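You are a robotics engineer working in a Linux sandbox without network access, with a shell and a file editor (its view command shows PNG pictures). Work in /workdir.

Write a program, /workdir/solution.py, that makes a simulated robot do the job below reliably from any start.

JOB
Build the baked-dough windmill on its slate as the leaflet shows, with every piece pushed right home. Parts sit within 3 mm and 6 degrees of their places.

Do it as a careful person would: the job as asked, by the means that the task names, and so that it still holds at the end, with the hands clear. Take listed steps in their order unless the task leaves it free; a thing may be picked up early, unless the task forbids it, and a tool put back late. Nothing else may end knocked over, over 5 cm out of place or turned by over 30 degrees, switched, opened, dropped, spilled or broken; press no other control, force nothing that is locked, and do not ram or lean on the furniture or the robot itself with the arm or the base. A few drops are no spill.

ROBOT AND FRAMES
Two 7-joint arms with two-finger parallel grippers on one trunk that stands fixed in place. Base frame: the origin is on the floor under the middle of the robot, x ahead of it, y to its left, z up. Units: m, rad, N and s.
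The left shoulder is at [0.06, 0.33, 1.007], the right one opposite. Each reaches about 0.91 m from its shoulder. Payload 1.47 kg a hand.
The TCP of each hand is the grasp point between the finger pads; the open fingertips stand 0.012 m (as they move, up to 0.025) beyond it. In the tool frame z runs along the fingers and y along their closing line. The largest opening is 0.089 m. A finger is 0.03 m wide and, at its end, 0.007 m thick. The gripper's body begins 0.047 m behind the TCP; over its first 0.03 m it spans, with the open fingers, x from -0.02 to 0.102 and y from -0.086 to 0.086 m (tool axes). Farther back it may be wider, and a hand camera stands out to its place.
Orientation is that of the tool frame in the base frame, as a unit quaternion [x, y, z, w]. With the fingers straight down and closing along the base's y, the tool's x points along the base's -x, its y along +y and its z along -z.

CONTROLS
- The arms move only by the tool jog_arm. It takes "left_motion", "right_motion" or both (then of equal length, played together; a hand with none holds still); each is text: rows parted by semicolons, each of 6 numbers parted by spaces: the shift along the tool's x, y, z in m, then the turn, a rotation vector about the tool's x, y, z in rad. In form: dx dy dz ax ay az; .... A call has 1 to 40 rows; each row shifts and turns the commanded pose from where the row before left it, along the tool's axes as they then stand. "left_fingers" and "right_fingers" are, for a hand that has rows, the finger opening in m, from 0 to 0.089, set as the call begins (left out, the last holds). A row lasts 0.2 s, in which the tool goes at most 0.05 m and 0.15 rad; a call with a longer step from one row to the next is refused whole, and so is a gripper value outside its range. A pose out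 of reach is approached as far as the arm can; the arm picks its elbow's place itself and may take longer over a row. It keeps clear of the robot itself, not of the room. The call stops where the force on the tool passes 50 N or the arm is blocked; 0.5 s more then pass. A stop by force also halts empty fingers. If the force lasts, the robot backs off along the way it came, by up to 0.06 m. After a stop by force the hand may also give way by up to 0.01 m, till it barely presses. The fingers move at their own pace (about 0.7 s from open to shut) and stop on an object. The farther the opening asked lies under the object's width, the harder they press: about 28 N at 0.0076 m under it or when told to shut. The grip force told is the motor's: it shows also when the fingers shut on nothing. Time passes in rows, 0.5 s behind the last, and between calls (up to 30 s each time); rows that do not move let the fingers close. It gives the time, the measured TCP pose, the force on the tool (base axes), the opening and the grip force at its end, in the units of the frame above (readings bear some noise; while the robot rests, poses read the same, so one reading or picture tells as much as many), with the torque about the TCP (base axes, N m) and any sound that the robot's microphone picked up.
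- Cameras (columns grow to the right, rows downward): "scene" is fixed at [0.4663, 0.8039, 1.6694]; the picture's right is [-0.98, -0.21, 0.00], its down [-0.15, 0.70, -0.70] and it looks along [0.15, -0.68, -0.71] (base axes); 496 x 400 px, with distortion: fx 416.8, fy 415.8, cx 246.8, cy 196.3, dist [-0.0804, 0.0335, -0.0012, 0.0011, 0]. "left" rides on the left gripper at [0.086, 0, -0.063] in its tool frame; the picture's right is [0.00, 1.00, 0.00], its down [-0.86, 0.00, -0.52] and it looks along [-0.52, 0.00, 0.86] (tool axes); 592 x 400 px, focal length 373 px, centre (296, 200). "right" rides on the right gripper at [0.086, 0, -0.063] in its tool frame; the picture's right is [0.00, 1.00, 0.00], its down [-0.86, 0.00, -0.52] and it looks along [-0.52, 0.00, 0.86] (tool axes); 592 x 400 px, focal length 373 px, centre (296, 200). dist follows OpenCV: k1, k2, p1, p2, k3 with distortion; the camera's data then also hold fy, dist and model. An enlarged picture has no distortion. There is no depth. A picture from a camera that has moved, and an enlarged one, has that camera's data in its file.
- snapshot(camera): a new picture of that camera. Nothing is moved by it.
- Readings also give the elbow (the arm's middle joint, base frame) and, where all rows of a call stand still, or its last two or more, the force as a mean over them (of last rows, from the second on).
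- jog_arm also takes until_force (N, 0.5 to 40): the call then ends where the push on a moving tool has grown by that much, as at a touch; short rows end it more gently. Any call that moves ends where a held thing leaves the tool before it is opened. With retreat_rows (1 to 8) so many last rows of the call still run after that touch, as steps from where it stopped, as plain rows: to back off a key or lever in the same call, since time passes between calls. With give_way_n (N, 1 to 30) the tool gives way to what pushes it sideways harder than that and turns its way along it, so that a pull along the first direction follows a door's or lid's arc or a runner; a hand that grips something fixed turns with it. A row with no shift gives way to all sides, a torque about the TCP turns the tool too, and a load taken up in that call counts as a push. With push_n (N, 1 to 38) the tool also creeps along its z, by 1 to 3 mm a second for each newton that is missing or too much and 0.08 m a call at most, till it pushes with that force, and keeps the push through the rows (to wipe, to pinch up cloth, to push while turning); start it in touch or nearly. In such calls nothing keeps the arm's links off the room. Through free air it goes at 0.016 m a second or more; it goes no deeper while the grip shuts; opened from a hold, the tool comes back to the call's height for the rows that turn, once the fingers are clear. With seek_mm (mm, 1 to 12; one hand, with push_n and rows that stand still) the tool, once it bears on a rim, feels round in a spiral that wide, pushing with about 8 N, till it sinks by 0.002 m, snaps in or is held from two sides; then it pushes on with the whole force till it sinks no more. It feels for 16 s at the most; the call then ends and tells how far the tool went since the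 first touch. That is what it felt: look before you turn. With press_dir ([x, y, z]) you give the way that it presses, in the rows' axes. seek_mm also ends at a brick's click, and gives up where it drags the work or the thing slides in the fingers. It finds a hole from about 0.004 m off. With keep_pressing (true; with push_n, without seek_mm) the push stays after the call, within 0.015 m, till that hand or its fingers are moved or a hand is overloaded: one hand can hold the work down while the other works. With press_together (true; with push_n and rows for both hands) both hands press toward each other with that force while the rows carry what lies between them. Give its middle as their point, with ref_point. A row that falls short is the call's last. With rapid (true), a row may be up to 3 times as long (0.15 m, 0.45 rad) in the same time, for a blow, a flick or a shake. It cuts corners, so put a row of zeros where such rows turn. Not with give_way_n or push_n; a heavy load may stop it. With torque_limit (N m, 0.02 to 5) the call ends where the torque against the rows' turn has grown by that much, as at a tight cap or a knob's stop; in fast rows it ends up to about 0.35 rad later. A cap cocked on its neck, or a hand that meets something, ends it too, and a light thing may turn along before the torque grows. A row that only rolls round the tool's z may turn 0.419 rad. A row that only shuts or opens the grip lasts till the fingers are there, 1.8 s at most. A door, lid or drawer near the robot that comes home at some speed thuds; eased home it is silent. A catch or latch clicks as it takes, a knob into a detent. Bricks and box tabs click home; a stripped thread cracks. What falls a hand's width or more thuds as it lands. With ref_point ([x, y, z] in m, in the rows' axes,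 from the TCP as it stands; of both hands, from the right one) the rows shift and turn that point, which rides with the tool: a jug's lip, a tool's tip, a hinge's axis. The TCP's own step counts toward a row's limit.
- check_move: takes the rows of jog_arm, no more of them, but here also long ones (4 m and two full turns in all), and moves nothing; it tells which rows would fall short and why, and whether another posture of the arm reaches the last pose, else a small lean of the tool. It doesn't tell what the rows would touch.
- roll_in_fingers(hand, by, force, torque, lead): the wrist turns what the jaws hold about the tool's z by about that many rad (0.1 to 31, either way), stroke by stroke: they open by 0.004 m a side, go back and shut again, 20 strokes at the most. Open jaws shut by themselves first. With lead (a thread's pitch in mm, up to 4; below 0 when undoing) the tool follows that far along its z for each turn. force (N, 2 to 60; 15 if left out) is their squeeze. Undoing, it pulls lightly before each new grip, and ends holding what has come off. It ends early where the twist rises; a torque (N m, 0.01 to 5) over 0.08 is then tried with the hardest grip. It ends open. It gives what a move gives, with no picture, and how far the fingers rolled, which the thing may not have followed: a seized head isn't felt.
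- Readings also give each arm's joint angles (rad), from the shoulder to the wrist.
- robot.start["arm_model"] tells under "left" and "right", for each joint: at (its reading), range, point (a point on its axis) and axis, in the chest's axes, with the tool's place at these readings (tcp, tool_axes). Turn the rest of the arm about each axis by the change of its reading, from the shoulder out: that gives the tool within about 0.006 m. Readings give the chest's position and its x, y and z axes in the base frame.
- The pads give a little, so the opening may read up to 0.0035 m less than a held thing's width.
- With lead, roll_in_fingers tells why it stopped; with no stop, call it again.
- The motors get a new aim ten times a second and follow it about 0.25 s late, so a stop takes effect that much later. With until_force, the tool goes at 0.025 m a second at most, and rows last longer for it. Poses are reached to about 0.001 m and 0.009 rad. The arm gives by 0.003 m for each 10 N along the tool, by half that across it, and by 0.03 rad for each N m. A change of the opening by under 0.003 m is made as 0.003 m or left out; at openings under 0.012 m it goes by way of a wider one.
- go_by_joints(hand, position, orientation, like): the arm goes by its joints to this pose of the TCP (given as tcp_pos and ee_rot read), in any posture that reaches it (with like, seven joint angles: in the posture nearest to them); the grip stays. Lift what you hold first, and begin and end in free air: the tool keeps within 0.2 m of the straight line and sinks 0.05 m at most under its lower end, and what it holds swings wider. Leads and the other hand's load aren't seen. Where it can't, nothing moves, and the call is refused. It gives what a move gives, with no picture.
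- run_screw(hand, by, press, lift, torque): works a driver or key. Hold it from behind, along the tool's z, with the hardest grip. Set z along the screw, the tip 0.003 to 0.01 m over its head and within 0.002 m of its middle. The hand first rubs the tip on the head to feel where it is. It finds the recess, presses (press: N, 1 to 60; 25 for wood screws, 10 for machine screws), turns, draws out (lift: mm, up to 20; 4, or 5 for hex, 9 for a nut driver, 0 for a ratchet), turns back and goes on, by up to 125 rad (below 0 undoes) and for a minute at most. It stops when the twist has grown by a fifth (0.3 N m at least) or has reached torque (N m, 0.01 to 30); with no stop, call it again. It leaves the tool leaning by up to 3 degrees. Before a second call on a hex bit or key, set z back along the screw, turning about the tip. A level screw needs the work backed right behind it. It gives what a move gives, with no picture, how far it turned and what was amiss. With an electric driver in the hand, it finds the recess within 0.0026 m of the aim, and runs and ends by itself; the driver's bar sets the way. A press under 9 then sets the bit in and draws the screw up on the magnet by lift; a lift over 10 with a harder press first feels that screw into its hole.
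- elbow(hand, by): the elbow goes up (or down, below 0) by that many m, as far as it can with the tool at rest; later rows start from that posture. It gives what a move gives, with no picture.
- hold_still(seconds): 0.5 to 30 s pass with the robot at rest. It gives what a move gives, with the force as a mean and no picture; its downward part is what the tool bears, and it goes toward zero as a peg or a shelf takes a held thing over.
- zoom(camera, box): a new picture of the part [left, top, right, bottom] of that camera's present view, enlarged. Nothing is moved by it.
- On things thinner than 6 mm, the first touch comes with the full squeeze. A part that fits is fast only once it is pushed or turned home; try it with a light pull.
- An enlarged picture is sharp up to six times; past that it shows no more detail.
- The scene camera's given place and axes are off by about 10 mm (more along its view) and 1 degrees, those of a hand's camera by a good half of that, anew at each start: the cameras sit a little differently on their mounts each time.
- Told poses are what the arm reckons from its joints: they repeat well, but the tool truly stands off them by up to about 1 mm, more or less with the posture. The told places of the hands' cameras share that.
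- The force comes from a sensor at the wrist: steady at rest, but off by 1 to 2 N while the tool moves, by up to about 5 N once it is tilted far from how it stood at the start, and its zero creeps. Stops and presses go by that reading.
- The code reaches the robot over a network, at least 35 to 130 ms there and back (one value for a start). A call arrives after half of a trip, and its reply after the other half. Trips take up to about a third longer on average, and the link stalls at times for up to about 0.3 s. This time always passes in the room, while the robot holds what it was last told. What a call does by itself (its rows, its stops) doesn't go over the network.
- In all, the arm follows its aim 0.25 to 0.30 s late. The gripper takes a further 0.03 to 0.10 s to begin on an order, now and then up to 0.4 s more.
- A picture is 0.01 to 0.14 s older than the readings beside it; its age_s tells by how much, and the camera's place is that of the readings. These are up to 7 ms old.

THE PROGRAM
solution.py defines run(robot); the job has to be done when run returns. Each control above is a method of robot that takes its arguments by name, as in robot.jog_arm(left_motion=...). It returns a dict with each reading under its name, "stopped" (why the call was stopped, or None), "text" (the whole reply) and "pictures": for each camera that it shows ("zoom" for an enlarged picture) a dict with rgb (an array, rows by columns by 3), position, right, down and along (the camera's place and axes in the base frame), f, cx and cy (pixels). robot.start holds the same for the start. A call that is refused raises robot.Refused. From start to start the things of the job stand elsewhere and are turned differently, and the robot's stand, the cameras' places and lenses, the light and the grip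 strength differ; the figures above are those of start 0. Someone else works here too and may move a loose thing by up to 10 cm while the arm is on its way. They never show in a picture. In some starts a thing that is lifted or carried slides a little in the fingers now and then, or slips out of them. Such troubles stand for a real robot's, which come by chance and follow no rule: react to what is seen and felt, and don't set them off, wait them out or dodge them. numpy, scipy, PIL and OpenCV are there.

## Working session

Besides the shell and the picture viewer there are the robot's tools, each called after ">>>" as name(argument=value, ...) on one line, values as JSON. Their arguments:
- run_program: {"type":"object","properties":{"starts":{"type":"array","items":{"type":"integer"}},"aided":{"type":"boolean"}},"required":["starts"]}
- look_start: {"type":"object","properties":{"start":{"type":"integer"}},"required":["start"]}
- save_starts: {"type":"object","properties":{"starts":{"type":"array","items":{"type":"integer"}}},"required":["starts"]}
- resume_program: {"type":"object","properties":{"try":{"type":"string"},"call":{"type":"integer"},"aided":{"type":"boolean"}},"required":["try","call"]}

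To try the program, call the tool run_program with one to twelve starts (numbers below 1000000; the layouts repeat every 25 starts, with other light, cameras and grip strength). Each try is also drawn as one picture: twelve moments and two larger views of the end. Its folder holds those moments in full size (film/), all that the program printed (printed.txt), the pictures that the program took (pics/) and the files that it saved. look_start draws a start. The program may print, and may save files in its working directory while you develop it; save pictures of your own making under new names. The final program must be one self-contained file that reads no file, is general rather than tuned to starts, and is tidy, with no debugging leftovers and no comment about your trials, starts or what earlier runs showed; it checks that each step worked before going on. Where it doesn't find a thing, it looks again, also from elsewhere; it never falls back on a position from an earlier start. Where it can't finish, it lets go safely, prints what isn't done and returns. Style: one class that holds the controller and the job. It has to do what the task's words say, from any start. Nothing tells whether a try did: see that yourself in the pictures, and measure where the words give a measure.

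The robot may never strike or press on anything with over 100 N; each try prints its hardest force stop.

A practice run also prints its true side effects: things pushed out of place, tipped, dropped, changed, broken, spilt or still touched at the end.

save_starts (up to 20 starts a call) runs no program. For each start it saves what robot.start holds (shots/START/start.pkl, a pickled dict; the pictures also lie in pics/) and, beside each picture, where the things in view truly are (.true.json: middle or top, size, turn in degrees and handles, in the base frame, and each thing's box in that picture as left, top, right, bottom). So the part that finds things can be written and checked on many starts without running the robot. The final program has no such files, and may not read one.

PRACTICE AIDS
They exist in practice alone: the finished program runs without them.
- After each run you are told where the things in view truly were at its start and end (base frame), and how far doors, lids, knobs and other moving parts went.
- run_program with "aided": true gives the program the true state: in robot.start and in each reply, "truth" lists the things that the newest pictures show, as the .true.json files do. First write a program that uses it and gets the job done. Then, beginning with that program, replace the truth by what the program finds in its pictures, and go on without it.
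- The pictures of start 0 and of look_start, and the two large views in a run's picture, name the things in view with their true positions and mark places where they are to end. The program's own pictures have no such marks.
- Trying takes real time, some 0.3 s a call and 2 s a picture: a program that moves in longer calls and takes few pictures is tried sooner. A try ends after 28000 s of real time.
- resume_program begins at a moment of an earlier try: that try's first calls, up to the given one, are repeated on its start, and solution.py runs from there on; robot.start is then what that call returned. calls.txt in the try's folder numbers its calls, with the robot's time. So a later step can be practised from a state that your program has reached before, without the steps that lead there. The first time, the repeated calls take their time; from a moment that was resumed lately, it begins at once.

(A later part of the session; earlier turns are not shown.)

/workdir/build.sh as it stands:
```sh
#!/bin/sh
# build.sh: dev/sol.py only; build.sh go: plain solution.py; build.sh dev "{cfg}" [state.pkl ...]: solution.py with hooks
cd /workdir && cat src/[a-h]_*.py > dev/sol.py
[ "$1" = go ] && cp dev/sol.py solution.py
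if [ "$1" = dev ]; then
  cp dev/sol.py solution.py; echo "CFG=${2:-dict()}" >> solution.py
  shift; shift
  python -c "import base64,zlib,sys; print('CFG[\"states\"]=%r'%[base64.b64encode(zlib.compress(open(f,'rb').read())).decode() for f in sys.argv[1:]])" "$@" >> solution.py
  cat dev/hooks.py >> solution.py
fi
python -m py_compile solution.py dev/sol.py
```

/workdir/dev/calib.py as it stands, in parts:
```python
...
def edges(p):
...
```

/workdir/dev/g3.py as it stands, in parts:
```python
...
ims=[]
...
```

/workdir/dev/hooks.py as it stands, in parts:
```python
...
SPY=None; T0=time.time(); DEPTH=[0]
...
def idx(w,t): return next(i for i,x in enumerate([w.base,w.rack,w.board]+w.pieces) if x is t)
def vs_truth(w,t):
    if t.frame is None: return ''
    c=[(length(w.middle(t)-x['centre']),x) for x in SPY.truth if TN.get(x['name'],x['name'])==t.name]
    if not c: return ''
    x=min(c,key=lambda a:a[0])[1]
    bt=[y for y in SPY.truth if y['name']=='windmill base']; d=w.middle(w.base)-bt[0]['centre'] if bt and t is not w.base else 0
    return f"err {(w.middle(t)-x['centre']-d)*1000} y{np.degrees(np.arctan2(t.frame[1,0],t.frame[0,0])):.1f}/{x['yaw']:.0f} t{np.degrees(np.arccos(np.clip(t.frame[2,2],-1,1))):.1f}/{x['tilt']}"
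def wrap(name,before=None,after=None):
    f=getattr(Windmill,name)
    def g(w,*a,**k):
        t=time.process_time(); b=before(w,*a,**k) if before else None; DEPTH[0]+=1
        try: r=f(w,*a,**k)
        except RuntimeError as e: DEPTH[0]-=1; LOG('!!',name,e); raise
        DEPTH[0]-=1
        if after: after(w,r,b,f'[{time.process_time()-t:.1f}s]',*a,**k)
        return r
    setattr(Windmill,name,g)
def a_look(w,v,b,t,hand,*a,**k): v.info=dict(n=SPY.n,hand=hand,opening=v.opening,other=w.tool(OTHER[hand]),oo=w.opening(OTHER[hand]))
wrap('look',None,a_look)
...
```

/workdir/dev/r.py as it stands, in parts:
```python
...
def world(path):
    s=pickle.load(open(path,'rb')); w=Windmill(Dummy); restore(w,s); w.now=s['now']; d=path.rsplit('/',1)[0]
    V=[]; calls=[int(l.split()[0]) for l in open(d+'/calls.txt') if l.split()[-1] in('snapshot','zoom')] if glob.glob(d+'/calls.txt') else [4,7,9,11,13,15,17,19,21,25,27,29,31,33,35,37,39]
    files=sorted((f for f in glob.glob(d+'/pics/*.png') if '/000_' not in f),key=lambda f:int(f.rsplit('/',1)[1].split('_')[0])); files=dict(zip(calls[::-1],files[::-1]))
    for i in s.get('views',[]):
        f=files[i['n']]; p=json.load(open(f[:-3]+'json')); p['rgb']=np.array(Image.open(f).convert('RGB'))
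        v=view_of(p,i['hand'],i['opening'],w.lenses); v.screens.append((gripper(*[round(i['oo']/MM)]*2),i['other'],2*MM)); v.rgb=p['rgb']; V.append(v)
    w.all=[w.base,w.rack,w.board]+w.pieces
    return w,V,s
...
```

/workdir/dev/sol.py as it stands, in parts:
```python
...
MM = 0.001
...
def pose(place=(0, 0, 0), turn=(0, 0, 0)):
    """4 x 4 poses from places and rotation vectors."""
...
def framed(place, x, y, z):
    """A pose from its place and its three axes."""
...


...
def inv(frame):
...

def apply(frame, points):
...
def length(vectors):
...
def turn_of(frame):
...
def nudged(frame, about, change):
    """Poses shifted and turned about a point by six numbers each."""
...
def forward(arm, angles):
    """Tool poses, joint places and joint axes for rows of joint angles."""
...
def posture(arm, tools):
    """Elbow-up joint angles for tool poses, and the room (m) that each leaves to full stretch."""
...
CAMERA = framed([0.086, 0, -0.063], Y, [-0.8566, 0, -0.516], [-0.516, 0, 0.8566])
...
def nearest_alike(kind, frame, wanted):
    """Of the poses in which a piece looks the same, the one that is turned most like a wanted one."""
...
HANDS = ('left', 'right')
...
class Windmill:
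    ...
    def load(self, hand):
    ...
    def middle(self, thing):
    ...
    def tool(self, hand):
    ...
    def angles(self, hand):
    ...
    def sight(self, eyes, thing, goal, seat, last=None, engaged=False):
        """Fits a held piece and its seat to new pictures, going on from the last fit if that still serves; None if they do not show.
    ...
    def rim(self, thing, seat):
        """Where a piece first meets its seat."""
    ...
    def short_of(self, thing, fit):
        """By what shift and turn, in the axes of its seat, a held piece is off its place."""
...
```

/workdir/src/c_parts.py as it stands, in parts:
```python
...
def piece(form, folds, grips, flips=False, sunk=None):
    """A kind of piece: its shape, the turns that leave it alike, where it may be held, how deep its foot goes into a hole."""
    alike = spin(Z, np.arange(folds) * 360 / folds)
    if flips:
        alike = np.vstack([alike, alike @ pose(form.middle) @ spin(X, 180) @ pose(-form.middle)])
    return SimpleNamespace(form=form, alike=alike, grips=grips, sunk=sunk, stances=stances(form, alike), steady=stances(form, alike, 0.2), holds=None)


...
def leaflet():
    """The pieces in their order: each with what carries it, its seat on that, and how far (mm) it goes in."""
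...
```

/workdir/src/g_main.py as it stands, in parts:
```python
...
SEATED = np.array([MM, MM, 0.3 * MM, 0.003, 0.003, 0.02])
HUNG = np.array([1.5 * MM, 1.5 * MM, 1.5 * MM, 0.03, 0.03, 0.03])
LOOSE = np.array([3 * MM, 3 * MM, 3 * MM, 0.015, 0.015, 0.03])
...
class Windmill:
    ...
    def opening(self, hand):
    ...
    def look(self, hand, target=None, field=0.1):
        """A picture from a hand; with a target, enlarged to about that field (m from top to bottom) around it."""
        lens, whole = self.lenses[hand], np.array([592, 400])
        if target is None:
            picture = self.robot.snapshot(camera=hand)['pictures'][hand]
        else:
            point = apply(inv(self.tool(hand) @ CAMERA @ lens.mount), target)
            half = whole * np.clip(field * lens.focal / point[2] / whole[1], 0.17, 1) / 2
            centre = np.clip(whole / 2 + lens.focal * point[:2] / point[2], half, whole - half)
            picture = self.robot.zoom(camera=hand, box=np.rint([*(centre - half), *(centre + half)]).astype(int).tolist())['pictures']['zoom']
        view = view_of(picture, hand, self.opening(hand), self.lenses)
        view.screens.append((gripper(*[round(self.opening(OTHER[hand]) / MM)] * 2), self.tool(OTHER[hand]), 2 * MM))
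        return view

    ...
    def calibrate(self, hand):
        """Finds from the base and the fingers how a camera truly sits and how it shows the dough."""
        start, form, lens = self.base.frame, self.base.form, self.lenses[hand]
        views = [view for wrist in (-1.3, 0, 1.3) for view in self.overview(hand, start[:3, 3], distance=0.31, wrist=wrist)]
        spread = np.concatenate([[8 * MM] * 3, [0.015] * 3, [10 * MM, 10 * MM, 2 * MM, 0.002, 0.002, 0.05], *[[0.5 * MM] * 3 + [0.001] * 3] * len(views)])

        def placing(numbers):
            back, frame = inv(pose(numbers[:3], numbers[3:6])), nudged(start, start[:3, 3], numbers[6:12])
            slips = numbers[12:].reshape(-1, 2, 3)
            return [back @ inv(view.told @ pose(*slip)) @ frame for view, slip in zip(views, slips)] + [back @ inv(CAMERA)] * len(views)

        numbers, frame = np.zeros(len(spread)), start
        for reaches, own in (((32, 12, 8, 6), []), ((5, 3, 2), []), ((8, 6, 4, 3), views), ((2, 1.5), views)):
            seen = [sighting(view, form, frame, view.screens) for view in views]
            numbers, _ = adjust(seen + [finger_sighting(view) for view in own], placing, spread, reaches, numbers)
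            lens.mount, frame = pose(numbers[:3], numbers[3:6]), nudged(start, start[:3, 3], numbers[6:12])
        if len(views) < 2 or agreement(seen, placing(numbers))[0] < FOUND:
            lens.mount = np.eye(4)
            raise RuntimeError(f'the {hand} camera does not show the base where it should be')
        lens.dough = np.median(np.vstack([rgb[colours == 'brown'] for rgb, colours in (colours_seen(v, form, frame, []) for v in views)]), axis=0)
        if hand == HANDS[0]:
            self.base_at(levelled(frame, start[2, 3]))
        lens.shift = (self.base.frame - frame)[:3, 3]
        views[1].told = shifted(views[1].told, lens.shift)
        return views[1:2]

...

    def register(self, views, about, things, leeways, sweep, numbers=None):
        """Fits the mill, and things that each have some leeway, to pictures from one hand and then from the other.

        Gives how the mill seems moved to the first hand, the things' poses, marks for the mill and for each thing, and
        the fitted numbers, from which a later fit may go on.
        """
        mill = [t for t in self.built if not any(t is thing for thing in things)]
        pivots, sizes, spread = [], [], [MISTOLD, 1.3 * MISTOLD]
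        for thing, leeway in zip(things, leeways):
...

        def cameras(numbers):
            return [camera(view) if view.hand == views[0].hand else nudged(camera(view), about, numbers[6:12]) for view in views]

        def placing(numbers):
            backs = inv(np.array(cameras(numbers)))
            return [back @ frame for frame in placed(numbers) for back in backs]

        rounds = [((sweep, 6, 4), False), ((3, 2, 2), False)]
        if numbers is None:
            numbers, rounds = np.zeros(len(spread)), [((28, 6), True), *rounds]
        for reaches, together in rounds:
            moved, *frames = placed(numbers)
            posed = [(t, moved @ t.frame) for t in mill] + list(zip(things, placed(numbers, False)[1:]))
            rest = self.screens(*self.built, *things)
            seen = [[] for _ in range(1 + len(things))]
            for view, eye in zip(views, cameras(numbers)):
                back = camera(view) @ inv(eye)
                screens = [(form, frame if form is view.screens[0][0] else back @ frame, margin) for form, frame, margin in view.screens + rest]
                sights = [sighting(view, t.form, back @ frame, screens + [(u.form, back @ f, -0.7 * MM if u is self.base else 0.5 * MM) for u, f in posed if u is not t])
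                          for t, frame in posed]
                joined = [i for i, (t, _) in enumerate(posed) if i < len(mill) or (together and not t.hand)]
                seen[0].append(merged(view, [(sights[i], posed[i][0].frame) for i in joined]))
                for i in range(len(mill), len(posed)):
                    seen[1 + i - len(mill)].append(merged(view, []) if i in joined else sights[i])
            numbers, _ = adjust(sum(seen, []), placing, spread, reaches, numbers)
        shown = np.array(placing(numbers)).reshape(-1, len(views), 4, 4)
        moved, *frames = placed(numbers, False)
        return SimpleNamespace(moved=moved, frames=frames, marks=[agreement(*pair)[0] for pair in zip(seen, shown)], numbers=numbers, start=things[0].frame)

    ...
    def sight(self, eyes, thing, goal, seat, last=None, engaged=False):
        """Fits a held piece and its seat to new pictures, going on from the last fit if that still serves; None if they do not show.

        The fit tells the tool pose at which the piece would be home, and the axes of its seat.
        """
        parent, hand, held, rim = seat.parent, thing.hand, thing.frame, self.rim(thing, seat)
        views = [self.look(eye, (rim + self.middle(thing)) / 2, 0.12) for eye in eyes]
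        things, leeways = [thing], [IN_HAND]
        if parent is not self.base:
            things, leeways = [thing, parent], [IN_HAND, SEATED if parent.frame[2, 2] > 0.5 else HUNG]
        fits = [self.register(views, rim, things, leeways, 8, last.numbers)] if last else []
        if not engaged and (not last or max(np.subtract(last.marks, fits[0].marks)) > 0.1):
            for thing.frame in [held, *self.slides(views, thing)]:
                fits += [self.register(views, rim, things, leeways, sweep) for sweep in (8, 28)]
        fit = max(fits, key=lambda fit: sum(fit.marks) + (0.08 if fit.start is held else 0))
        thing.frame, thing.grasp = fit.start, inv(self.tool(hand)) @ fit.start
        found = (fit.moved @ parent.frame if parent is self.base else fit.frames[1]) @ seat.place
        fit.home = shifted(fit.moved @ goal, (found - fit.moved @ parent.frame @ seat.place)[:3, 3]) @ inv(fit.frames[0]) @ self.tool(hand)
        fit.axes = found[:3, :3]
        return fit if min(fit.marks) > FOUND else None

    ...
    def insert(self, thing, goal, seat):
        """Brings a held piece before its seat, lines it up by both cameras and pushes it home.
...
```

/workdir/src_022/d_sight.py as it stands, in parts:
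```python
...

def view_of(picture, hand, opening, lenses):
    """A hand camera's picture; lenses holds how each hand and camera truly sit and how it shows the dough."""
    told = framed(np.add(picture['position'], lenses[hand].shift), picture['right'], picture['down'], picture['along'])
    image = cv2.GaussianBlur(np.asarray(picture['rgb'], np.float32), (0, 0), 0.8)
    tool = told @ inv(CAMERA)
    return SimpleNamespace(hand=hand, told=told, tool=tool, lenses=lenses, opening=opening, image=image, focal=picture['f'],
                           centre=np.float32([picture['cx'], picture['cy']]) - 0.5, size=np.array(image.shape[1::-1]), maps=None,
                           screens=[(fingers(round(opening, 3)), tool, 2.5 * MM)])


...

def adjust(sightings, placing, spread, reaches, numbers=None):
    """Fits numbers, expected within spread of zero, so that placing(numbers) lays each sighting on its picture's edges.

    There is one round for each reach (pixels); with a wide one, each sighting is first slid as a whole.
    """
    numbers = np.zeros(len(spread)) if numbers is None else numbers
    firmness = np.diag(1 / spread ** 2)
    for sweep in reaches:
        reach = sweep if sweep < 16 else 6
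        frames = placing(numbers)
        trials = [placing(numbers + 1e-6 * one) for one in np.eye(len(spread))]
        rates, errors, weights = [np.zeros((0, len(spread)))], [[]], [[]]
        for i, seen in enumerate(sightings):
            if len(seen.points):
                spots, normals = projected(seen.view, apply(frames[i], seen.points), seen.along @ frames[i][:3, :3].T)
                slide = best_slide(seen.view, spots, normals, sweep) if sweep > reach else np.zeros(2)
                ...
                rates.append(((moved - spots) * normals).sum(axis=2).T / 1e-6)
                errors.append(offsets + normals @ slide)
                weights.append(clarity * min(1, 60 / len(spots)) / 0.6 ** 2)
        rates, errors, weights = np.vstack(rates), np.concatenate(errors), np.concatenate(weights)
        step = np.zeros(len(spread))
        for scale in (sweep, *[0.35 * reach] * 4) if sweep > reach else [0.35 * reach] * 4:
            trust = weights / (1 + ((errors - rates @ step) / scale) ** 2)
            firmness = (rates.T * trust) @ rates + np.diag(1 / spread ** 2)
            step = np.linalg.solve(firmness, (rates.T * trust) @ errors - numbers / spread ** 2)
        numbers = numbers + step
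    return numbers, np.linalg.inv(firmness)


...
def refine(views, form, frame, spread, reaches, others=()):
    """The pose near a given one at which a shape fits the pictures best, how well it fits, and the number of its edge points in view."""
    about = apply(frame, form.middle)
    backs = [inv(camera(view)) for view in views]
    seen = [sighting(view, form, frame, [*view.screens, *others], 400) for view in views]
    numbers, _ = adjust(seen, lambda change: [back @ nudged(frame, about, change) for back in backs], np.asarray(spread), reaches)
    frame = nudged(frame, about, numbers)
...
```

```bash
cd /workdir && sed -i 's/steady=stances(form, alike, 0.2)/steady=stances(form, alike, 0.17)/' src/c_parts.py && ./build.sh && cat > dev/q1.py <<'EOF'
# replay of sight sequences: q1.py RUNDIR [names...]
from r import *
import sol
H=open('dev/hooks.py').read(); SPY=SimpleNamespace(truth=[]); exec(H[H.index('def vs_truth'):H.index('def wrap(')])
np.set_printoptions(precision=1,suppress=True,linewidth=200)
d=sys.argv[1]; names=sys.argv[2:]; last=grasp=None
for p in sorted(glob.glob(d+'/s*_reg.pkl')+glob.glob(d+'/s*_route.pkl')):
    if 'route' in p: last=grasp=None; continue
    s=pickle.load(open(p,'rb')); t0=s['things'][s['i'][0]]
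    if not t0['hand'] or (names and not any(n in t0['name'] for n in names)): continue
    w,V,s=world(p); th=w.all[s['i'][0]]; SPY.truth=s['truth']
    if grasp is not None: th.grasp=grasp
    th.frame=w.tool(th.hand)@th.grasp
    opts=[SimpleNamespace(parent=par,place=pl,depth=dp*MM) for n,c,pl,dp in leaflet() if n==th.name for par in w.built if par.name==c]
    if not opts: continue
    seat=min(opts,key=lambda o:length(w.rim(th,o)-s['args'][0]))
    if length(w.rim(th,seat)-s['args'][0])>.005: continue
    goal=nearest_alike(th.kind,seat.parent.frame@seat.place,th.frame); it=iter(V); w.look=lambda *a:next(it)
    eng=apply(inv(seat.parent.frame@seat.place),w.middle(th))[2]-th.form.middle[2]<seat.depth+(0 if last is None else -1*MM)
    t=time.process_time(); held=th.frame; fit=w.sight([v.hand for v in V],th,goal,seat,last,eng and last is not None)
    if not fit: print(p[-13:-8],th.name,'NONE'); continue
    e=w.short_of(th,fit); tt=SimpleNamespace(**dict(vars(th),frame=inv(fit.moved)@fit.frames[0]))
    print(p[-13:-8],th.name[:8],'*' if last is None else ' ',np.array(fit.marks)*10,'slid' if fit.start is not held else '','short',e[:3]*1000,np.degrees(e[3:]),'home',(fit.home@th.grasp)[:3,3]*1000,vs_truth(w,tt),f'{time.process_time()-t:.1f}s')
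    last,grasp=fit,th.grasp
EOF
(python dev/q1.py runs/022_start103 doorstep axle sail cap | head -32 > /tmp/a.txt &  python dev/q1.py runs/022_start105 doorstep axle sail cap | head -28 > /tmp/b.txt; wait); cat /tmp/a.txt /tmp/b.txt
```

```text
s0202 doorstep * [6.2 4.9]  short [-0.1 -0.6 27.7] [3.7 0.2 0.9] home [736.1  19.8 773.6] err [-0.7 -0.  -0.3] y-89.1/-90 t3.7/0 1.5s
s0205 doorstep   [6.1 5. ]  short [-0.   0.8 15.7] [-6.5  1.  -0.4] home [735.2  19.6 774.1] err [-0. -0.  0.] y-90.4/-91 t6.6/6 0.1s
s0208 doorstep   [6.  6.2]  short [ 0.1  0.3 15. ] [-0.6  0.8 -0. ] home [735.8  19.9 774. ] err [ 0.3 -0.1  0.2] y-90.0/-90 t1.0/1 0.1s
s0525 axle * [7.2 7.1 6.8]  short [ 4.8 -3.4 64.9] [0.4 0.7 0.2] home [750.6  24.9 946.9]  3.2s
s0528 axle   [7.  6.9 7. ]  short [ 0.5  0.2 48. ] [-0.2 -0.3 -0. ] home [750.7  25.2 946.7]  0.4s
s0532 axle   [7.  7.3 6.6]  short [ 0.2 -0.1 36.8] [ 0.1  0.3 -0.7] home [750.4  25.3 947.5]  0.4s
s0535 axle   [7.1 7.2 7. ]  short [ 0.3  0.6 18.4] [ 0.  -0.4 -0.6] home [750.9  25.  946.2]  0.3s
s0538 axle   [7.3 7.3 6.7]  short [ 0.3  0.1 -0. ] [ 0.2  0.1 -0.4] home [751.3  25.8 946.6]  0.3s
s0570 dark sai * [7.1 5.1 7.2]  short [ 4.8  0.8 60.4] [ 1.1 -0.1 -0.4] home [746.2  24.2 943.5]  5.4s
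s0573 dark sai   [6.1 5.2 7.3]  short [-0.2  3.2 48. ] [ 0.4  0.  -0. ] home [747.1  23.7 942.9]  4.3s
s0576 dark sai   [6.  5.1 7.4]  short [-0.4  3.  48.1] [0.4 0.  0. ] home [747.   23.8 943.4]  0.6s
s0579 dark sai   [6.  5.1 7.3]  short [ 0.1  2.2 48.8] [-0.1  0.1  0.2] home [747.   23.8 943. ]  0.6s
s0583 dark sai   [5.9 5.3 7.5]  short [ 0.2  0.1 37.3] [0.1 0.1 0.2] home [746.5  23.9 944. ]  0.6s
s0586 dark sai   [5.9 5.5 6.9]  short [-0.1 -0.5 18.1] [ 0.4  0.1 -0.3] home [746.4  22.7 944.1]  0.6s
s0589 dark sai   [6.1 5.5 6. ]  short [ 0.1 -0.3 -0.2] [0.9 0.2 0.1] home [746.2  22.9 943.2]  0.6s
s0618 light sa * [4.7 4.8 7.9]  short [-0.6 -3.  54.7] [ 0.1 -0.5 -0.8] home [740.1  22.5 945.3]  3.0s
s0621 light sa   [4.5 4.7 8.2]  short [ 0.2  0.7 38.1] [ 0.1  0.3 -0.2] home [740.1  22.2 945.2]  0.4s
s0625 light sa   [4.7 4.8 8.3]  short [ 0.1  0.3 27. ] [ 0.3 -0.1 -0.1] home [740.   22.4 945.6]  0.5s
s0628 light sa   [4.6 5.  7.2]  short [-0.1 -0.2 13.2] [ 0.6 -0.1  0.5] home [740.1  22.5 945.4]  0.6s
s0631 light sa   [5.  4.9 7.7]  short [-0.2 -0.2 -0.2] [0.2 0.1 0.3] home [740.2  22.7 945.8]  0.6s
s0649 hub cap * [5.2 6.9 6.8]  short [ 3.9 -1.2 41.2] [-3.3 -0.2  0.7] home [716.8  23.2 945.1]  5.7s
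s0652 hub cap   [4.9 5.9 7. ]  short [ 0.8 -1.  32.7] [ 3.4  0.1 -0. ] home [721.2  23.6 945.6]  4.6s
s0655 hub cap   [4.9 5.9 7.8]  short [ 0.1 -0.3 27.5] [ 1.1 -0.1 -0.4] home [721.2  23.6 945.7]  0.6s
s0658 hub cap   [4.9 5.8 7.7]  short [-0.5 -0.1 28.8] [ 1.1 -2.3  0.4] home [721.4  23.3 945.7]  0.6s
s0662 hub cap   [4.8 5.  8.1]  short [-0.3 -0.6 17.2] [ 3.2  0.1 -0.7] home [720.5  23.3 945.8]  0.6s
s0681 hub cap * [5.  6.1 6.9]  short [ 1.2 -3.7 44.3] [-2.6 -1.2  0.3] home [720.2  21.2 946.4]  4.6s
s0684 hub cap   [4.8 5.3 7.3]  short [ 0.3  0.  27.6] [ 1.7 -0.6  0.2] home [720.2  21.3 946.1]  0.5s
s0687 hub cap   [4.8 5.6 7.3]  short [-1.1  0.4 28.1] [ 0.2 -0.6  0.1] home [720.   21.5 946.2]  0.5s
s0690 hub cap   [4.9 5.8 7.4]  short [ 0.1  0.1 30. ] [ 0.2 -0.9 -0.2] home [720.5  21.5 946.4]  0.5s
s0694 hub cap   [4.7 5.2 7.2]  short [ 2.  -0.3 17.3] [ 0.6 -0.4 -0.2] home [720.1  22.5 946.5]  0.5s
s0697 hub cap   [4.6 4.7 5.9]  short [0.4 0.3 7.8] [ 0.2 -0.1  0.2] home [720.1  21.5 946. ]  0.5s
s0700 hub cap   [4.6 4.4 6.3]  short [ 0.4  1.4 -1.2] [-0.3 -0.  -0.3] home [719.3  22.2 945.4]  0.5s
s0181 doorstep * [5.7 6.4]  short [-0.6  1.  26.4] [ 1.3 -0.1  0.1] home [635.3 -30.5 773.8] err [ 0.   0.6 -0.4] y-89.9/-90 t1.3/0 1.6s
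s0184 doorstep   [5.4 5.6]  short [-0.7 -0.2 14.7] [-0.6  0.1  0.4] home [635.  -30.7 773.9] err [-0.2  0.7 -1. ] y-89.5/-90 t0.6/2 0.1s
s0406 axle * [5.7 7.2 6.6]  short [-1.3 -0.7 64.9] [ 0.1 -0.   0.7] home [650.8 -30.4 943.7]  4.4s
s0409 axle   [5.6 6.9 6.5]  short [ 1.  -0.7 47.5] [-0.2  0.2 -0. ] home [650.5 -29.7 944. ]  0.4s
s0412 axle   [5.6 7.1 6.3]  short [ 0.9  0.8 47.7] [ 0.3  0.2 -1. ] home [650.6 -29.5 944.2]  0.3s
s0415 axle   [5.6 7.  6.4]  short [ 0.7 -0.7 48.4] [ 0.3  0.1 -1. ] home [650.4 -29.5 944.5]  0.4s
s0419 axle   [5.4 7.  6.6]  short [ 0.2 -0.1 37.1] [ 0.4 -0.1 -0.5] home [650.6 -29.6 944.7]  0.4s
s0422 axle   [4.9 6.8 6.3]  short [-1.   1.3 19. ] [ 0.4  0.1 -0.5] home [651.5 -30.6 943. ]  0.5s
s0425 axle   [5.5 7.1 6.9]  short [ 0.5 -0.1 -0.1] [ 0.5  0.4 -0.6] home [650.8 -29.4 944.6]  0.5s
s0443 dark sai * [6.4 5.1 8.5]  short [-0.4 -1.5 62.9] [ 0.   0.2 -0.3] home [647.5 -30.4 944.1]  1.8s
s0446 dark sai   [7.  5.2 8.8]  short [-0.8  0.5 47.9] [ 0.4 -0.3 -0.1] home [647.4 -31.2 944.1]  0.4s
s0449 dark sai   [6.8 5.2 8.7]  short [-0.1  0.4 48.2] [-0.2  0.1  0.2] home [647.4 -31.4 944. ]  0.4s
s0453 dark sai   [6.6 5.  8.8]  short [-0.2 -0.3 36.6] [-0.4  0.   0.3] home [647.4 -31.7 944.1]  0.3s
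s0456 dark sai   [6.5 5.1 7.1]  short [ 0.   0.2 18.1] [-0.4 -0.2  0.4] home [647.8 -31.3 944.4]  0.5s
s0459 dark sai   [6.6 5.  7.1]  short [0.6 0.3 0.3] [0.4 0.3 0.2] home [648.5 -30.9 945.1]  0.5s
s0477 light sa * [5.7 4.5 7.6]  short [-0.9 -1.1 55.6] [-0.1  0.4  0.7] home [639.6 -30.2 943.8]  3.3s
s0480 light sa   [5.5 4.8 7.2]  short [ 1.7  3.7 37. ] [-0.5 -0.4 -0.1] home [639.6 -29.5 943.9]  0.4s
s0483 light sa   [5.4 4.7 7.3]  short [-0.2 -3.7 38.1] [-0.  -0.3  0.3] home [639.6 -30.1 944.1]  0.5s
s0486 light sa   [5.4 4.8 7.7]  short [ 0.3 -0.2 38.1] [0.  0.1 0. ] home [639.7 -30.1 944. ]  0.6s
s0490 light sa   [5.2 4.8 7.6]  short [ 0.1  0.2 26.4] [ 0.6  0.1 -0.5] home [639.6 -29.7 944.1]  0.5s
s0493 light sa   [5.  4.7 7.2]  short [ 0.2 -0.  12.8] [ 0.1 -0.5  0.3] home [639.5 -30.3 943.9]  0.6s
s0496 light sa   [5.  5.1 7.5]  short [ 0.1  0.2 -0.1] [ 0.6 -0.4 -0.4] home [640.3 -29.7 944.3]  0.6s
s0515 hub cap * [4.7 6.9 6.5]  short [ 1.3  1.8 42.1] [-0.4  0.3  0.8] home [617.8 -30.4 943. ]  2.9s
s0518 hub cap   [4.6 5.9 7.4]  short [ 0.1  0.2 27.5] [-1.2  0.3 -0.1] home [618.1 -30.3 942.8]  2.3s
s0521 hub cap   [4.5 6.  7.4]  short [ 0.1  0.2 28.6] [ 0.3 -0.1 -0.5] home [618.  -30.3 942.5]  0.4s
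s0525 hub cap   [4.6 5.1 7.1]  short [-0.5  0.2 16.1] [ 0.3  0.  -1. ] home [617.3 -30.1 942.8]  0.6s
s0528 hub cap   [4.6 4.9 5.3]  short [0.4 0.4 8.3] [-0.5 -0.1 -1.5] home [618.2 -29.5 942.4]  0.5s
s0531 hub cap   [4.4 3.8 5.2]  short [-0.1 -0.  -0.9] [ 0.5 -0.6 -1.1] home [617.9 -30.3 942.9]  0.4sTraceback (most recent call last):
  File "/workdir/dev/q1.py", line 11, in <module>
    w,V,s=world(p); th=w.all[s['i'][0]]; SPY.truth=s['truth']
          ~~~~~^^^
  File "/workdir/dev/r.py", line 16, in world
    f=files[i['n']]; p=json.load(open(f[:-3]+'json')); p['rgb']=np.array(Image.open(f).convert('RGB'))
      ~~~~~^^^^^^^^
KeyError: 551
```

```bash
cd /workdir && cat > dev/t.py <<'EOF'
from r import *
np.set_printoptions(precision=3,suppress=True,linewidth=200)
for d,ns in (('105',(477,480,483,486,490,493,496)),('103',(570,573,576,579,583)),('103',(684,687,690,694,697,700))):
  for n in ns:
    w,V,s=world(f'runs/022_start{d}/s{n:04d}_reg.pkl'); h=w.all[s['i'][0]].hand
    print(n,(w.tool(h)[:3,3]*1000).round(1),'pic',((V[0].tool-w.tool(h))[:3,3]*1000).round(1),w.angles(h)[0],posture(w.arms[h],w.tool(h)[None])[1])
EOF
python dev/t.py; sed -n 476,487p runs/022_start105/calls.txt
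```

```text
477 [553.2 -33.  937.8] pic [-1.4 -1.2  0.2] [ 0.426  0.244  0.419  2.278 -1.983  1.107 -1.183] [0.26]
480 [571.5 -31.7 939.6] pic [-1.3 -1.7  0.1] [ 0.415  0.279  0.405  2.229 -2.005  1.1   -1.178] [0.247]
483 [570.7 -36.5 938.7] pic [-1.5 -1.5  0. ] [ 0.408  0.269  0.4    2.244 -2.019  1.087 -1.176] [0.251]
486 [570.8 -32.7 939.2] pic [-1.5 -1.3  0.2] [ 0.41   0.271  0.403  2.234 -2.007  1.08  -1.187] [0.248]
490 [582.3 -31.9 939.3] pic [-1.8 -1.   0. ] [ 0.403  0.295  0.394  2.203 -2.025  1.07  -1.185] [0.24]
493 [595.8 -32.8 939.3] pic [-1.3 -1.2  0.1] [ 0.396  0.323  0.38   2.168 -2.046  1.063 -1.201] [0.231]
496 [609.5 -32.1 939.9] pic [-1.5 -1.   0.3] [ 0.384  0.346  0.37   2.128 -2.058  1.038 -1.208] [0.221]
570 [654.3  18.1 945.2] pic [ 0.4 -0.3  0.4] [ 0.792  0.513 -0.072  1.763 -1.539  0.974 -1.808] [0.144]
573 [667.5  22.2 945. ] pic [ 0.2 -0.2  0.3] [ 0.773  0.532 -0.08   1.733 -1.546  0.951 -1.81 ] [0.138]
576 [667.3  22.4 944.2] pic [ 0.3 -0.3  0.3] [ 0.773  0.534 -0.08   1.733 -1.546  0.951 -1.808] [0.138]
579 [666.7  22.  943.8] pic [ 0.2 -0.3  0.1] [ 0.771  0.531 -0.077  1.733 -1.538  0.946 -1.817] [0.138]
583 [677.8  22.1 945.2] pic [ 0.3 -0.4  0.1] [ 0.757  0.555 -0.08   1.695 -1.534  0.934 -1.834] [0.13]
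684 [673.9  20.8 945.2] pic [-0.6 -1.   0.4] [ 0.913  0.614 -0.222  1.871 -2.278  1.073 -0.131] [0.167]
687 [673.2  22.2 946. ] pic [-0.7 -1.1  0.3] [ 0.908  0.602 -0.216  1.869 -2.265  1.042 -0.15 ] [0.166]
690 [671.8  20.6 945.8] pic [-0.7 -1.   0.5] [ 0.908  0.595 -0.216  1.878 -2.265  1.042 -0.141] [0.168]
694 [684.   20.9 946.1] pic [-0.5 -1.   0.4] [ 0.89   0.621 -0.218  1.834 -2.272  1.021 -0.145] [0.159]
697 [693.6  21.  945.9] pic [-0.8 -1.   0.6] [ 0.876  0.641 -0.22   1.799 -2.278  1.004 -0.148] [0.152]
700 [701.8  21.8 946.5] pic [-0.4 -1.2  0.6] [ 0.864  0.66  -0.222  1.766 -2.281  0.988 -0.154] [0.145]
476 1199.9 s zoom
477 1199.9 s zoom
478 1202.8 s jog_arm
479 1202.8 s zoom
480 1202.9 s zoom
481 1204.7 s jog_arm
482 1204.7 s zoom
483 1204.8 s zoom
484 1206.5 s jog_arm
485 1206.5 s zoom
486 1206.6 s zoom
487 1208.4 s jog_arm
```

```bash
cd /workdir && cat > dev/t.py <<'EOF'
from r import *
np.set_printoptions(precision=2,suppress=True,linewidth=200)
for st in (0,1,2,3,5,10):
    s=pickle.load(open(f'shots/{st}/start.pkl','rb'))
    for h in HANDS:
        T=pose(s[h+'_tcp_pos'],Rotation.from_quat(s[h+'_ee_rot']).as_rotvec()); p=s['pictures'][h]
        D=inv(T)@framed(p['position'],p['right'],p['down'],p['along']); print(st,h,D[:3,3]*1000,turn_of(inv(CAMERA)@D)*1000,p['f'],p['cx'],p['cy'])
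for d,ns in (('105',(477,480,483,406,409,443,446,181,515)),('103',(570,573,684,687,525,528,618)),('110',(348,351))):
  for n in ns:
    w,V,s=world(f'runs/022_start{d}/s{n:04d}_reg.pkl')
    print(d,n,*[(v.hand,((inv(w.tool(v.hand))@v.told)[:3,3]*1000).round(1).tolist(),(turn_of(inv(w.tool(v.hand)@CAMERA)@v.told)*1000).round(1).tolist()) for v in sorted(V,key=lambda v:v.hand)])
EOF
python dev/t.py
```

```text
0 left [ 86.3  -0.6 -63.5] [-0.   -2.12 -0.7 ] 373.3 296.0 200.0
0 right [ 87.2   0.4 -63.4] [-0.94 -1.08  0.4 ] 373.3 296.0 200.0
1 left [ 86.83   0.42 -63.23] [-3.66 -1.73  0.01] 373.3 296.0 200.0
1 right [ 84.8    0.63 -63.4 ] [-3.28 -0.37 -0.33] 373.3 296.0 200.0
2 left [ 85.87   0.37 -63.67] [-0.11  0.33  0.76] 373.3 296.0 200.0
2 right [ 84.87  -0.33 -63.37] [-0.25  0.38  0.66] 373.3 296.0 200.0
3 left [ 86.83   0.45 -63.33] [-1.55 -0.04 -1.16] 373.3 296.0 200.0
3 right [ 84.8   1.2 -62.9] [-0.58 -0.31 -0.41] 373.3 296.0 200.0
5 left [ 86.6   0.  -63.3] [-1.61 -0.33 -2.36] 373.3 296.0 200.0
5 right [ 85.7    1.27 -63.2 ] [-1.66 -0.81 -0.86] 373.3 296.0 200.0
10 left [ 86.2   -0.33 -63.3 ] [-1.03 -0.07  1.37] 373.3 296.0 200.0
10 right [ 87.2   -0.13 -63.2 ] [-0.94  0.13  1.41] 373.3 296.0 200.0
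105 477 ('left', [86.0, 0.5, -63.1], [-1.8, -0.3, -1.7]) ('right', [86.7, -1.3, -64.3], [0.6, 1.0, -0.2])
105 480 ('left', [85.9, 0.5, -63.0], [-1.8, -0.4, -1.6]) ('right', [87.1, -1.4, -64.0], [-1.1, -0.7, 0.7])
105 483 ('left', [86.0, 0.5, -63.1], [-1.7, -0.4, -1.6]) ('right', [87.0, -1.4, -64.3], [0.2, 2.3, 1.6])
105 406 ('left', [86.1, 0.7, -62.9], [-1.6, -1.0, -1.2]) ('right', [87.6, 0.6, -64.1], [-1.8, -2.5, 1.6])
105 409 ('left', [86.1, 0.7, -62.9], [-1.6, -1.0, -1.3]) ('right', [87.3, 0.6, -64.1], [-1.5, -1.9, 1.0])
105 443 ('left', [86.7, -0.1, -62.8], [-1.8, 0.9, 0.7]) ('right', [85.2, 0.8, -64.1], [-1.8, 0.9, 0.9])
105 446 ('left', [86.8, -0.2, -62.6], [-0.7, 0.3, 1.7]) ('right', [85.2, 0.8, -64.1], [-1.8, 0.9, 0.9])
105 181 ('left', [86.7, 0.5, -63.0], [-2.0, -0.2, 0.6]) ('right', [86.6, 1.0, -64.7], [-2.3, 0.0, 0.7])
105 515 ('left', [85.9, -0.3, -62.4], [-0.3, 0.4, -1.8]) ('right', [85.9, 0.8, -64.5], [-2.5, 0.4, 1.0])
103 570 ('left', [85.4, -0.0, -62.9], [-0.2, 0.9, 0.3]) ('right', [84.9, -0.3, -63.4], [-1.1, -0.9, -1.8])
103 573 ('left', [85.6, 0.1, -63.0], [-0.6, -0.7, 0.2]) ('right', [84.9, -0.1, -63.4], [-1.0, -0.8, -1.8])
103 684 ('left', [86.6, 0.3, -62.8], [-0.6, 0.6, -0.3]) ('right', [85.3, -0.9, -63.5], [-0.4, 0.3, -0.7])
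103 687 ('left', [86.6, 0.3, -62.8], [-0.5, 0.6, -0.4]) ('right', [85.4, -1.0, -63.6], [-0.8, 0.8, 1.0])
103 525 ('left', [86.1, 0.6, -62.9], [-0.6, 0.6, -0.0]) ('right', [86.7, 0.0, -63.8], [-1.4, 0.4, 1.2])
103 528 ('left', [86.2, 0.7, -62.8], [-0.7, 0.6, -0.1]) ('right', [86.8, 0.4, -64.0], [-1.0, 0.1, 1.8])
103 618 ('left', [86.9, 0.4, -63.1], [-2.0, 0.8, -0.8]) ('right', [84.5, -0.4, -63.2], [-2.1, -0.9, 1.4])
110 348 ('left', [86.0, -0.0, -63.5], [-1.6, 0.5, 1.2]) ('right', [85.1, 0.7, -62.8], [-0.5, -1.3, -2.1])
110 351 ('left', [86.1, -0.0, -63.4], [-1.7, 0.4, 1.2]) ('right', [85.2, 0.2, -62.8], [-0.3, -1.6, -1.7])
```

```bash
cd /workdir && cat > dev/t.py <<'EOF'
from r import *
np.set_printoptions(precision=2,suppress=True,linewidth=200)
for n in (477,480,483,486,490):
    w,V,s=world(f'runs/022_start105/s{n:04d}_reg.pkl'); th=w.all[s['i'][0]]; T=w.tool(th.hand)
    print(n,T[:3,3]*1000,turn_of(T),(T@th.grasp)[:3,3]*1000,th.frame[:3,3]*1000,th.grasp[:3,3]*1000,w.now['right_ee_rot'],w.now['right_tcp_pos'], (forward(w.arms['right'],w.angles('right'))[0][0][:3,3]-w.now['right_tcp_pos'])*1000)
EOF
python dev/t.py; sed -n '/^ 477/,/^ 490/p' runs/022_start105/log.txt | cut -c1-240
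```

```text
477 [553.19 -33.   937.78] [-0.37  1.78 -0.48] [584.06 -30.33 942.23] [583.45 -30.1  948.7 ] [-12.96   0.    28.48] [-0.159, 0.766, -0.205, 0.588] [0.5509, -0.0336, 0.9375] [ 0.52 -0.39  0.21]
480 [571.49 -31.7  939.58] [-0.35  1.78 -0.47] [602.34 -29.33 944.28] [602.34 -29.33 944.28] [-12.96   0.    28.48] [-0.151, 0.766, -0.202, 0.591] [0.5692, -0.0323, 0.9393] [ 0.13 -0.78  0.45]
483 [570.69 -36.5  938.68] [-0.36  1.78 -0.47] [601.53 -33.88 943.35] [601.53 -33.88 943.35] [-12.96   0.    28.48] [-0.156, 0.765, -0.203, 0.591] [0.5684, -0.0371, 0.9384] [ 0.57 -0.67 -0.23]
486 [570.79 -32.7  939.18] [-0.36  1.79 -0.47] [601.67 -30.06 943.58] [601.67 -30.06 943.58] [-12.96   0.    28.48] [-0.156, 0.768, -0.2, 0.588] [0.5685, -0.0333, 0.9389] [ 0.26 -0.54  0.05]
490 [582.29 -31.9  939.28] [-0.36  1.79 -0.46] [613.16 -29.3  943.75] [613.16 -29.3  943.75] [-12.96   0.    28.48] [-0.154, 0.768, -0.198, 0.589] [0.58, -0.0325, 0.939] [-0.19 -0.03 -0.41]
 477  1200s     reg2 mill 0.57 [ 3.3 -1.3  0.8][0.1 0.1 0.2] | light sail 0.45 [ 0.5 -1.3 -0.7][-0.5  0.3 -0.8]  | axle 0.76 [ 0.3 -0.4  0.4][-1.6 -0.9 -1.2] err [-2.7  0.6 -0.6] y-91.2/-180 t90.9/90
 477  1200s     reg2 mill 0.57 [ 3.2 -1.4  0.8][0.1 0.  0.3] | light sail 0.47 [-3.7  0.4  0. ][ 0.2  0.3 -1.7]  | axle 0.76 [ 0.1 -0.3  0.4][-1.6 -0.8 -1.3] err [-2.9  0.6 -0.6] y-91.3/-180 t90.8/90
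 477  1200s     reg2 mill 0.57 [ 3.3 -1.4  0.9][0.  0.1 0.3] | light sail 0.45 [5.7 2.  1.4][0.1 0.2 1.3]  | axle 0.76 [ 0.1 -0.3  0.4][-1.6 -0.8 -1.3] err [-2.9  0.7 -0.6] y-91.3/-180 t90.8/90
 477  1200s    short [-1.1 -0.9 55.7] [0.4 0.6 0.8] F [0.1, 0.6, 0.1] [1.3s]
 480  1203s     reg2 mill 0.55 [ 3.5 -1.6  0.9][0.  0.1 0.3] | light sail 0.47 [ 0.7 -1.4 -0.3][ 0.  -0.1 -0.6]  | axle 0.72 [0.2 2.  0.8][-1.9 -2.1  5.1] 
 480  1203s    short [ 1.7  3.6 37.1] [-0.5 -0.5 -0.1] F [-0.3, 0.7, 0.0] [0.5s]
 483  1205s     reg2 mill 0.54 [ 3.3 -1.6  0.9][0.1 0.2 0.3] | light sail 0.47 [ 0.9 -1.2 -0.6][-0.1  0.1 -0.5]  | axle 0.73 [0.1 0.1 0.7][-2.  -1.4 -0.2] 
 483  1205s    short [-0.2 -3.8 38.1] [-0.  -0.3  0.3] F [-0.2, 1.0, 0.1] [0.6s]
 486  1206s     reg2 mill 0.55 [ 3.4 -1.6  1. ][0.  0.1 0.3] | light sail 0.48 [ 0.7 -1.2 -0.7][-0.1  0.  -0.6]  | axle 0.77 [0.1 0.  0.6][-1.9 -1.2 -0.7] 
 486  1206s    short [ 0.2 -0.2 38.1] [0.1 0.2 0. ] F [0.1, 0.6, 0.0] [0.6s]
 488  1211s    free  [580.  -32.5 939. ] F [-0.2, 0.8, 0.1] M [0.02, 0.08, -0.1]
 490  1211s     reg2 mill 0.52 [ 3.1 -0.8  1. ][ 0.   0.2 -0.2] | light sail 0.49 [ 0.7 -0.9 -1.1][-0.3 -0.1 -0.5]  | axle 0.76 [0.2 0.3 0.6][-1.9 -1.  -0.4] 
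```

```bash
cd /workdir && cat > dev/t.py <<'EOF'
from r import *
import re,collections
np.set_printoptions(precision=2,suppress=True,linewidth=200)
for st in (1,103,105,110):
    d=f'runs/022_start{st}'; L=open(d+'/log.txt').read().split('MOUNT large')[0].split('\n'); R=collections.defaultdict(list); seen=set()
    for l in L:
        m=re.match(r' *(\d+) +\d+s +reg2 mill 0\.\d+ \[(.*?)\]',l)
        if m and m[1] not in seen:
            seen.add(m[1]); w,V,s=world(f'{d}/s{int(m[1]):04d}_reg.pkl'); v=V[0]
            R[v.hand].append([*np.array(m[2].split(),float),*((v.tool-w.tool(v.hand))[:3,3]*1000)])
    for h,r in R.items():
        r=np.array(r); print(st,h,len(r),'moved sd',r[:,:3].std(0),'tcp-based sd',(r[:,:3]-r[:,3:]).std(0),'D sd',r[:,3:].std(0),'mean',r.mean(0))
EOF
python dev/t.py
```

```text
1 left 24 moved sd [0.22 0.26 0.33] tcp-based sd [0.22 0.25 0.35] D sd [0.18 0.12 0.11] mean [-0.27  0.23 -0.47 -0.21  0.38  0.43]
1 right 8 moved sd [0.44 0.23 0.29] tcp-based sd [0.42 0.25 0.34] D sd [0.18 0.11 0.2 ] mean [-0.33 -0.17  0.05  1.45  0.61  0.42]
103 left 20 moved sd [0.18 0.4  0.45] tcp-based sd [0.21 0.53 0.44] D sd [0.14 0.19 0.22] mean [ 0.06 -0.07 -0.19  0.56 -0.29  0.51]
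103 right 7 moved sd [0.23 0.58 1.35] tcp-based sd [0.26 0.68 1.27] D sd [0.14 0.15 0.16] mean [ 0.31  0.06 -0.54 -1.19 -1.15 -0.18]
105 left 17 moved sd [0.34 0.34 0.55] tcp-based sd [0.42 0.35 0.58] D sd [0.16 0.21 0.13] mean [ 0.28 -0.12 -0.29  0.53 -0.4   0.54]
105 right 8 moved sd [0.33 0.14 0.36] tcp-based sd [0.25 0.24 0.36] D sd [0.22 0.18 0.16] mean [ 0.6   0.25  0.04 -1.27 -1.21  0.44]
110 left 16 moved sd [0.24 0.23 0.4 ] tcp-based sd [0.28 0.26 0.44] D sd [0.15 0.16 0.21] mean [ 0.04  0.16 -0.23 -0.36  0.3   0.54]
110 right 7 moved sd [0.58 0.19 0.63] tcp-based sd [0.56 0.25 0.68] D sd [0.07 0.12 0.22] mean [ 0.37  0.1  -0.46  1.03  0.63  0.34]
```

```bash
cd /workdir
cat > dev/ed.py <<'EOF'
class Ed:
    def __init__(s,p): s.p=p; s.s=open(p).read()
    def rep(s,a,b,cnt=1): assert s.s.count(a)==cnt,(a,s.s.count(a)); s.s=s.s.replace(a,b); return s
    def between(s,a,b,new): i=s.s.index(a); j=s.s.index(b,i); s.s=s.s[:i]+new+s.s[j:]; return s
    def __enter__(s): return s
    def __exit__(s,t,*a):
        if t is None: open(s.p,'w').write(s.s)
EOF
python - <<'EOF'
import sys; sys.path.insert(0,'dev')
from ed import Ed
with Ed('src/d_sight.py') as e:
    e.between("def view_of(","    image = cv2.Gauss",'''def view_of(picture, hand, place, opening, lenses):
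    """The picture of a hand whose TCP is at a place; lenses holds how each camera truly sits and how it shows the dough."""
    tool = framed(place, picture['right'], picture['down'], picture['along']) @ pose(turn=-turn_of(CAMERA))
''')
    e.rep("    tool = told @ inv(CAMERA)\n","").rep("told=told, tool=tool","told=tool @ CAMERA, tool=tool")
with Ed('src/g_main.py') as e:
    e.rep("view_of(picture, hand, self.opening(hand), self.lenses)","view_of(picture, hand, self.tool(hand)[:3, 3], self.opening(hand), self.lenses)")
    e.rep("leeways, sweep, numbers=None):","leeways, sweep, last=None):")
    e.rep("""        rounds = [((sweep, 6, 4), False), ((3, 2, 2), False)]
        if numbers is None:
            numbers, rounds = np.zeros(len(spread)), [((28, 6), True), *rounds]
        for reaches, together in rounds:
""","""        numbers = expected = last.numbers if last else np.zeros(len(spread))
        for reaches, together in (((28, 6), True), ((sweep, 6, 4), False), ((3, 2, 2), False))[bool(last):]:
""")
    e.rep("            numbers, _ = adjust(sum(seen, []), placing, spread, reaches, numbers)\n","            numbers = adjust(sum(seen, []), placing, spread / (4 if last else 1), reaches, numbers, expected)\n")
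    e.rep("numbers, _ = adjust(seen + [finger","numbers = adjust(seen + [finger")
    e.rep("leeways, 8, last.numbers)]","leeways, 8, last)]")
    e.rep("HUNG = np.array([1.5 * MM, 1.5 * MM, 1.5 * MM, 0.03, 0.03, 0.03])","HUNG = np.array([1.5 * MM, 1.5 * MM, 1.5 * MM, 0.015, 0.015, 0.015])")
with Ed('src/d_sight.py') as e:
    e.between("def adjust(","    for sweep in reaches:",'''def adjust(sightings, placing, spread, reaches, numbers, expected=0):
    """Fits numbers, within about spread of what is expected, so that placing(numbers) lays each sighting on its picture's edges.

    There is one round for each reach (pixels); with a wide one, each sighting is first slid as a whole.
    """
''')
    e.rep("@ errors - numbers / spread ** 2)","@ errors - (numbers - expected) / spread ** 2)")
    e.rep("    return numbers, np.linalg.inv(firmness)","    return numbers")
    e.rep("numbers, _ = adjust(seen, lambda change: [back @ nudged(frame, about, change) for back in backs], np.asarray(spread), reaches)",
          "numbers = adjust(seen, lambda change: [back @ nudged(frame, about, change) for back in backs], np.asarray(spread), reaches, np.zeros(6))")
with Ed('dev/hooks.py') as e:
    e.rep("v.info=dict(n=SPY.n,hand=hand,","v.info=dict(n=SPY.n,hand=hand,place=w.tool(hand)[:3,3]-w.lenses[hand].shift,")
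with Ed('dev/r.py') as e:
    e.rep("v=view_of(p,i['hand'],i['opening'],w.lenses)","pl=i['place'] if 'place' in i else np.array(w.now[i['hand']+'_tcp_pos']) if path.endswith(('reg.pkl','spot.pkl')) and 0 else (framed(p['position'],p['right'],p['down'],p['along'])@inv(CAMERA))[:3,3]\n        v=view_of(p,i['hand'],pl+w.lenses[i['hand']].shift,i['opening'],w.lenses)")
with Ed('dev/q1.py') as e:
    e.rep("    w,V,s=world(p); th","    try: w,V,s=world(p)\n    except KeyError: break\n    th")
EOF
./build.sh; (python dev/q1.py runs/022_start1 axle | head -9 > /tmp/a.txt;  python dev/q1.py runs/022_start103 cap | head -9 >> /tmp/a.txt & python dev/q1.py runs/022_start105 light > /tmp/b.txt; python dev/q1.py runs/022_start110 cap | head -6 >> /tmp/b.txt; wait); cat /tmp/a.txt /tmp/b.txt
```

```text
s0417 axle * [5.9 7.3 6.9]  short [ 2.2 -2.4 59.9] [0.6 0.7 0.2] home [595.4  23.4 944.8]  2.7s
s0420 axle   [5.8 7.4 7. ]  short [ 0.7  1.9 48.3] [0.6 0.7 0.3] home [595.7  23.1 944.9]  0.4s
s0423 axle   [5.8 7.5 6.9]  short [ 1.7  1.8 48.9] [ 0.1  1.2 -0.1] home [595.6  23.3 944.8]  0.4s
s0426 axle   [5.8 7.4 6.9]  short [ 0.6  1.6 49. ] [ 0.1  0.8 -0. ] home [595.4  23.5 944.8]  0.4s
s0430 axle   [4.4 7.3 3.8]  short [-1.   0.2 40.8] [ 0.2  0.6 -0.1] home [596.8  23.6 944.8]  0.4s
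s0433 axle   [5.2 7.6 6.8]  short [-2.7  0.1 55.1] [ 0.3  0.6 -0.1] home [596.6  23.3 945. ]  0.4s
s0436 axle   [5.  7.4 6.9]  short [ 1.4  1.3 49.8] [0.4 0.6 0.6] home [596.8  22.8 945.1]  0.4s
s0439 axle   [5.1 7.3 6.8]  short [ 1.8  0.6 49.2] [0.3 0.6 0. ] home [597.1  22.7 944.9]  0.4s
s0458 axle * [5.5 7.3 6.9]  short [ 0.7 -1.4 61. ] [ 0.6  0.3 -0.1] home [597.   22.5 944.6]  2.6s
s0649 hub cap * [5.1 6.9 6.7]  short [ 3.9 -1.3 41.3] [-3.3 -0.2  0.7] home [716.9  23.3 945.1]  4.1s
s0652 hub cap   [4.9 5.9 7. ]  short [ 0.8 -1.4 32.6] [ 3.4  0.1 -0. ] home [721.2  23.6 945.5]  6.7s
s0655 hub cap   [4.9 5.8 7.6]  short [ 0.1 -0.3 27.3] [ 0.8 -0.3 -0.2] home [721.   23.6 945.6]  0.6s
s0658 hub cap   [4.9 5.8 7.6]  short [-0.5 -0.4 28.5] [ 1.  -2.4  0.3] home [721.1  23.2 945.5]  0.5s
s0662 hub cap   [4.9 5.  8. ]  short [-0.3 -0.6 17.7] [ 2.7 -0.1 -0.4] home [721.   23.2 945.8]  0.7s
s0681 hub cap * [5.  6.1 6.9]  short [ 1.2 -3.7 44.3] [-2.6 -1.2  0.3] home [720.2  21.2 946.3]  3.5s
s0684 hub cap   [4.8 5.5 7.2]  short [ 0.2 -0.1 27.8] [ 1.2 -1.2  0.1] home [720.4  21.3 946.3]  0.5s
s0687 hub cap   [4.8 5.8 7.3]  short [-1.1  0.2 28.4] [-0.3 -1.2  0.2] home [720.3  21.4 946.4]  0.6s
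s0690 hub cap   [4.9 5.9 7.3]  short [ 0.4 -0.1 30. ] [-0.4 -1.3 -0.2] home [720.4  21.4 946.4]  0.6s
s0477 light sa * [5.7 4.6 7.5]  short [-1.  -1.  55.5] [-0.1  0.4  0.7] home [639.6 -30.1 943.8]  5.2s
s0480 light sa   [5.4 4.6 7.4]  short [ 1.   0.3 37.4] [-0.4 -0.2 -0. ] home [639.8 -30.1 943.7]  0.6s
s0483 light sa   [5.3 4.7 7.4]  short [-0.3 -4.3 38.1] [-0.1 -0.2  0.3] home [639.7 -30.1 944. ]  0.6s
s0486 light sa   [5.4 4.8 7.7]  short [ 0.  -0.4 38.2] [0.  0.3 0.1] home [639.8 -30.2 944. ]  0.6s
s0490 light sa   [5.  4.8 7.5]  short [ 0.  -0.1 26.8] [ 0.2  0.2 -0.6] home [639.9 -29.6 944. ]  0.6s
s0493 light sa   [4.8 4.7 7.1]  short [ 0.1 -0.2 12.9] [ 0.1 -0.2  0.2] home [639.6 -30.2 943.9]  0.5s
s0496 light sa   [4.9 5.  7.4]  short [-0.   0.3 -0.2] [ 0.3  0.  -0.4] home [640.2 -29.8 944.4]  0.6s
s0538 hub cap * [4.8 6.  6.7]  short [-3.9 -0.3 42.2] [-1.6  0.6  0.9] home [668.2  68.1 943.7]  5.3s
s0541 hub cap   [4.6 5.7 7. ]  short [-0.5  0.  28.4] [0.2 0.1 0.1] home [668.1  68.1 943.6]  0.6s
s0544 hub cap   [4.6 5.7 7.1]  short [ 1.1  0.6 27.7] [0.3 0.6 0.1] home [668.3  68.  943.7]  0.5s
s0548 hub cap   [3.1 5.3 5.8]  short [ 0.3 -0.1 16.9] [ 0.6  0.4 -0.2] home [668.4  67.2 944.3]  0.6s
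s0551 hub cap   [3.5 4.7 6.1]  short [ 0.7 -0.3  8.6] [ 0.8  0.5 -0.3] home [669.1  68.3 944.6]  0.5s
s0554 hub cap NONE
```

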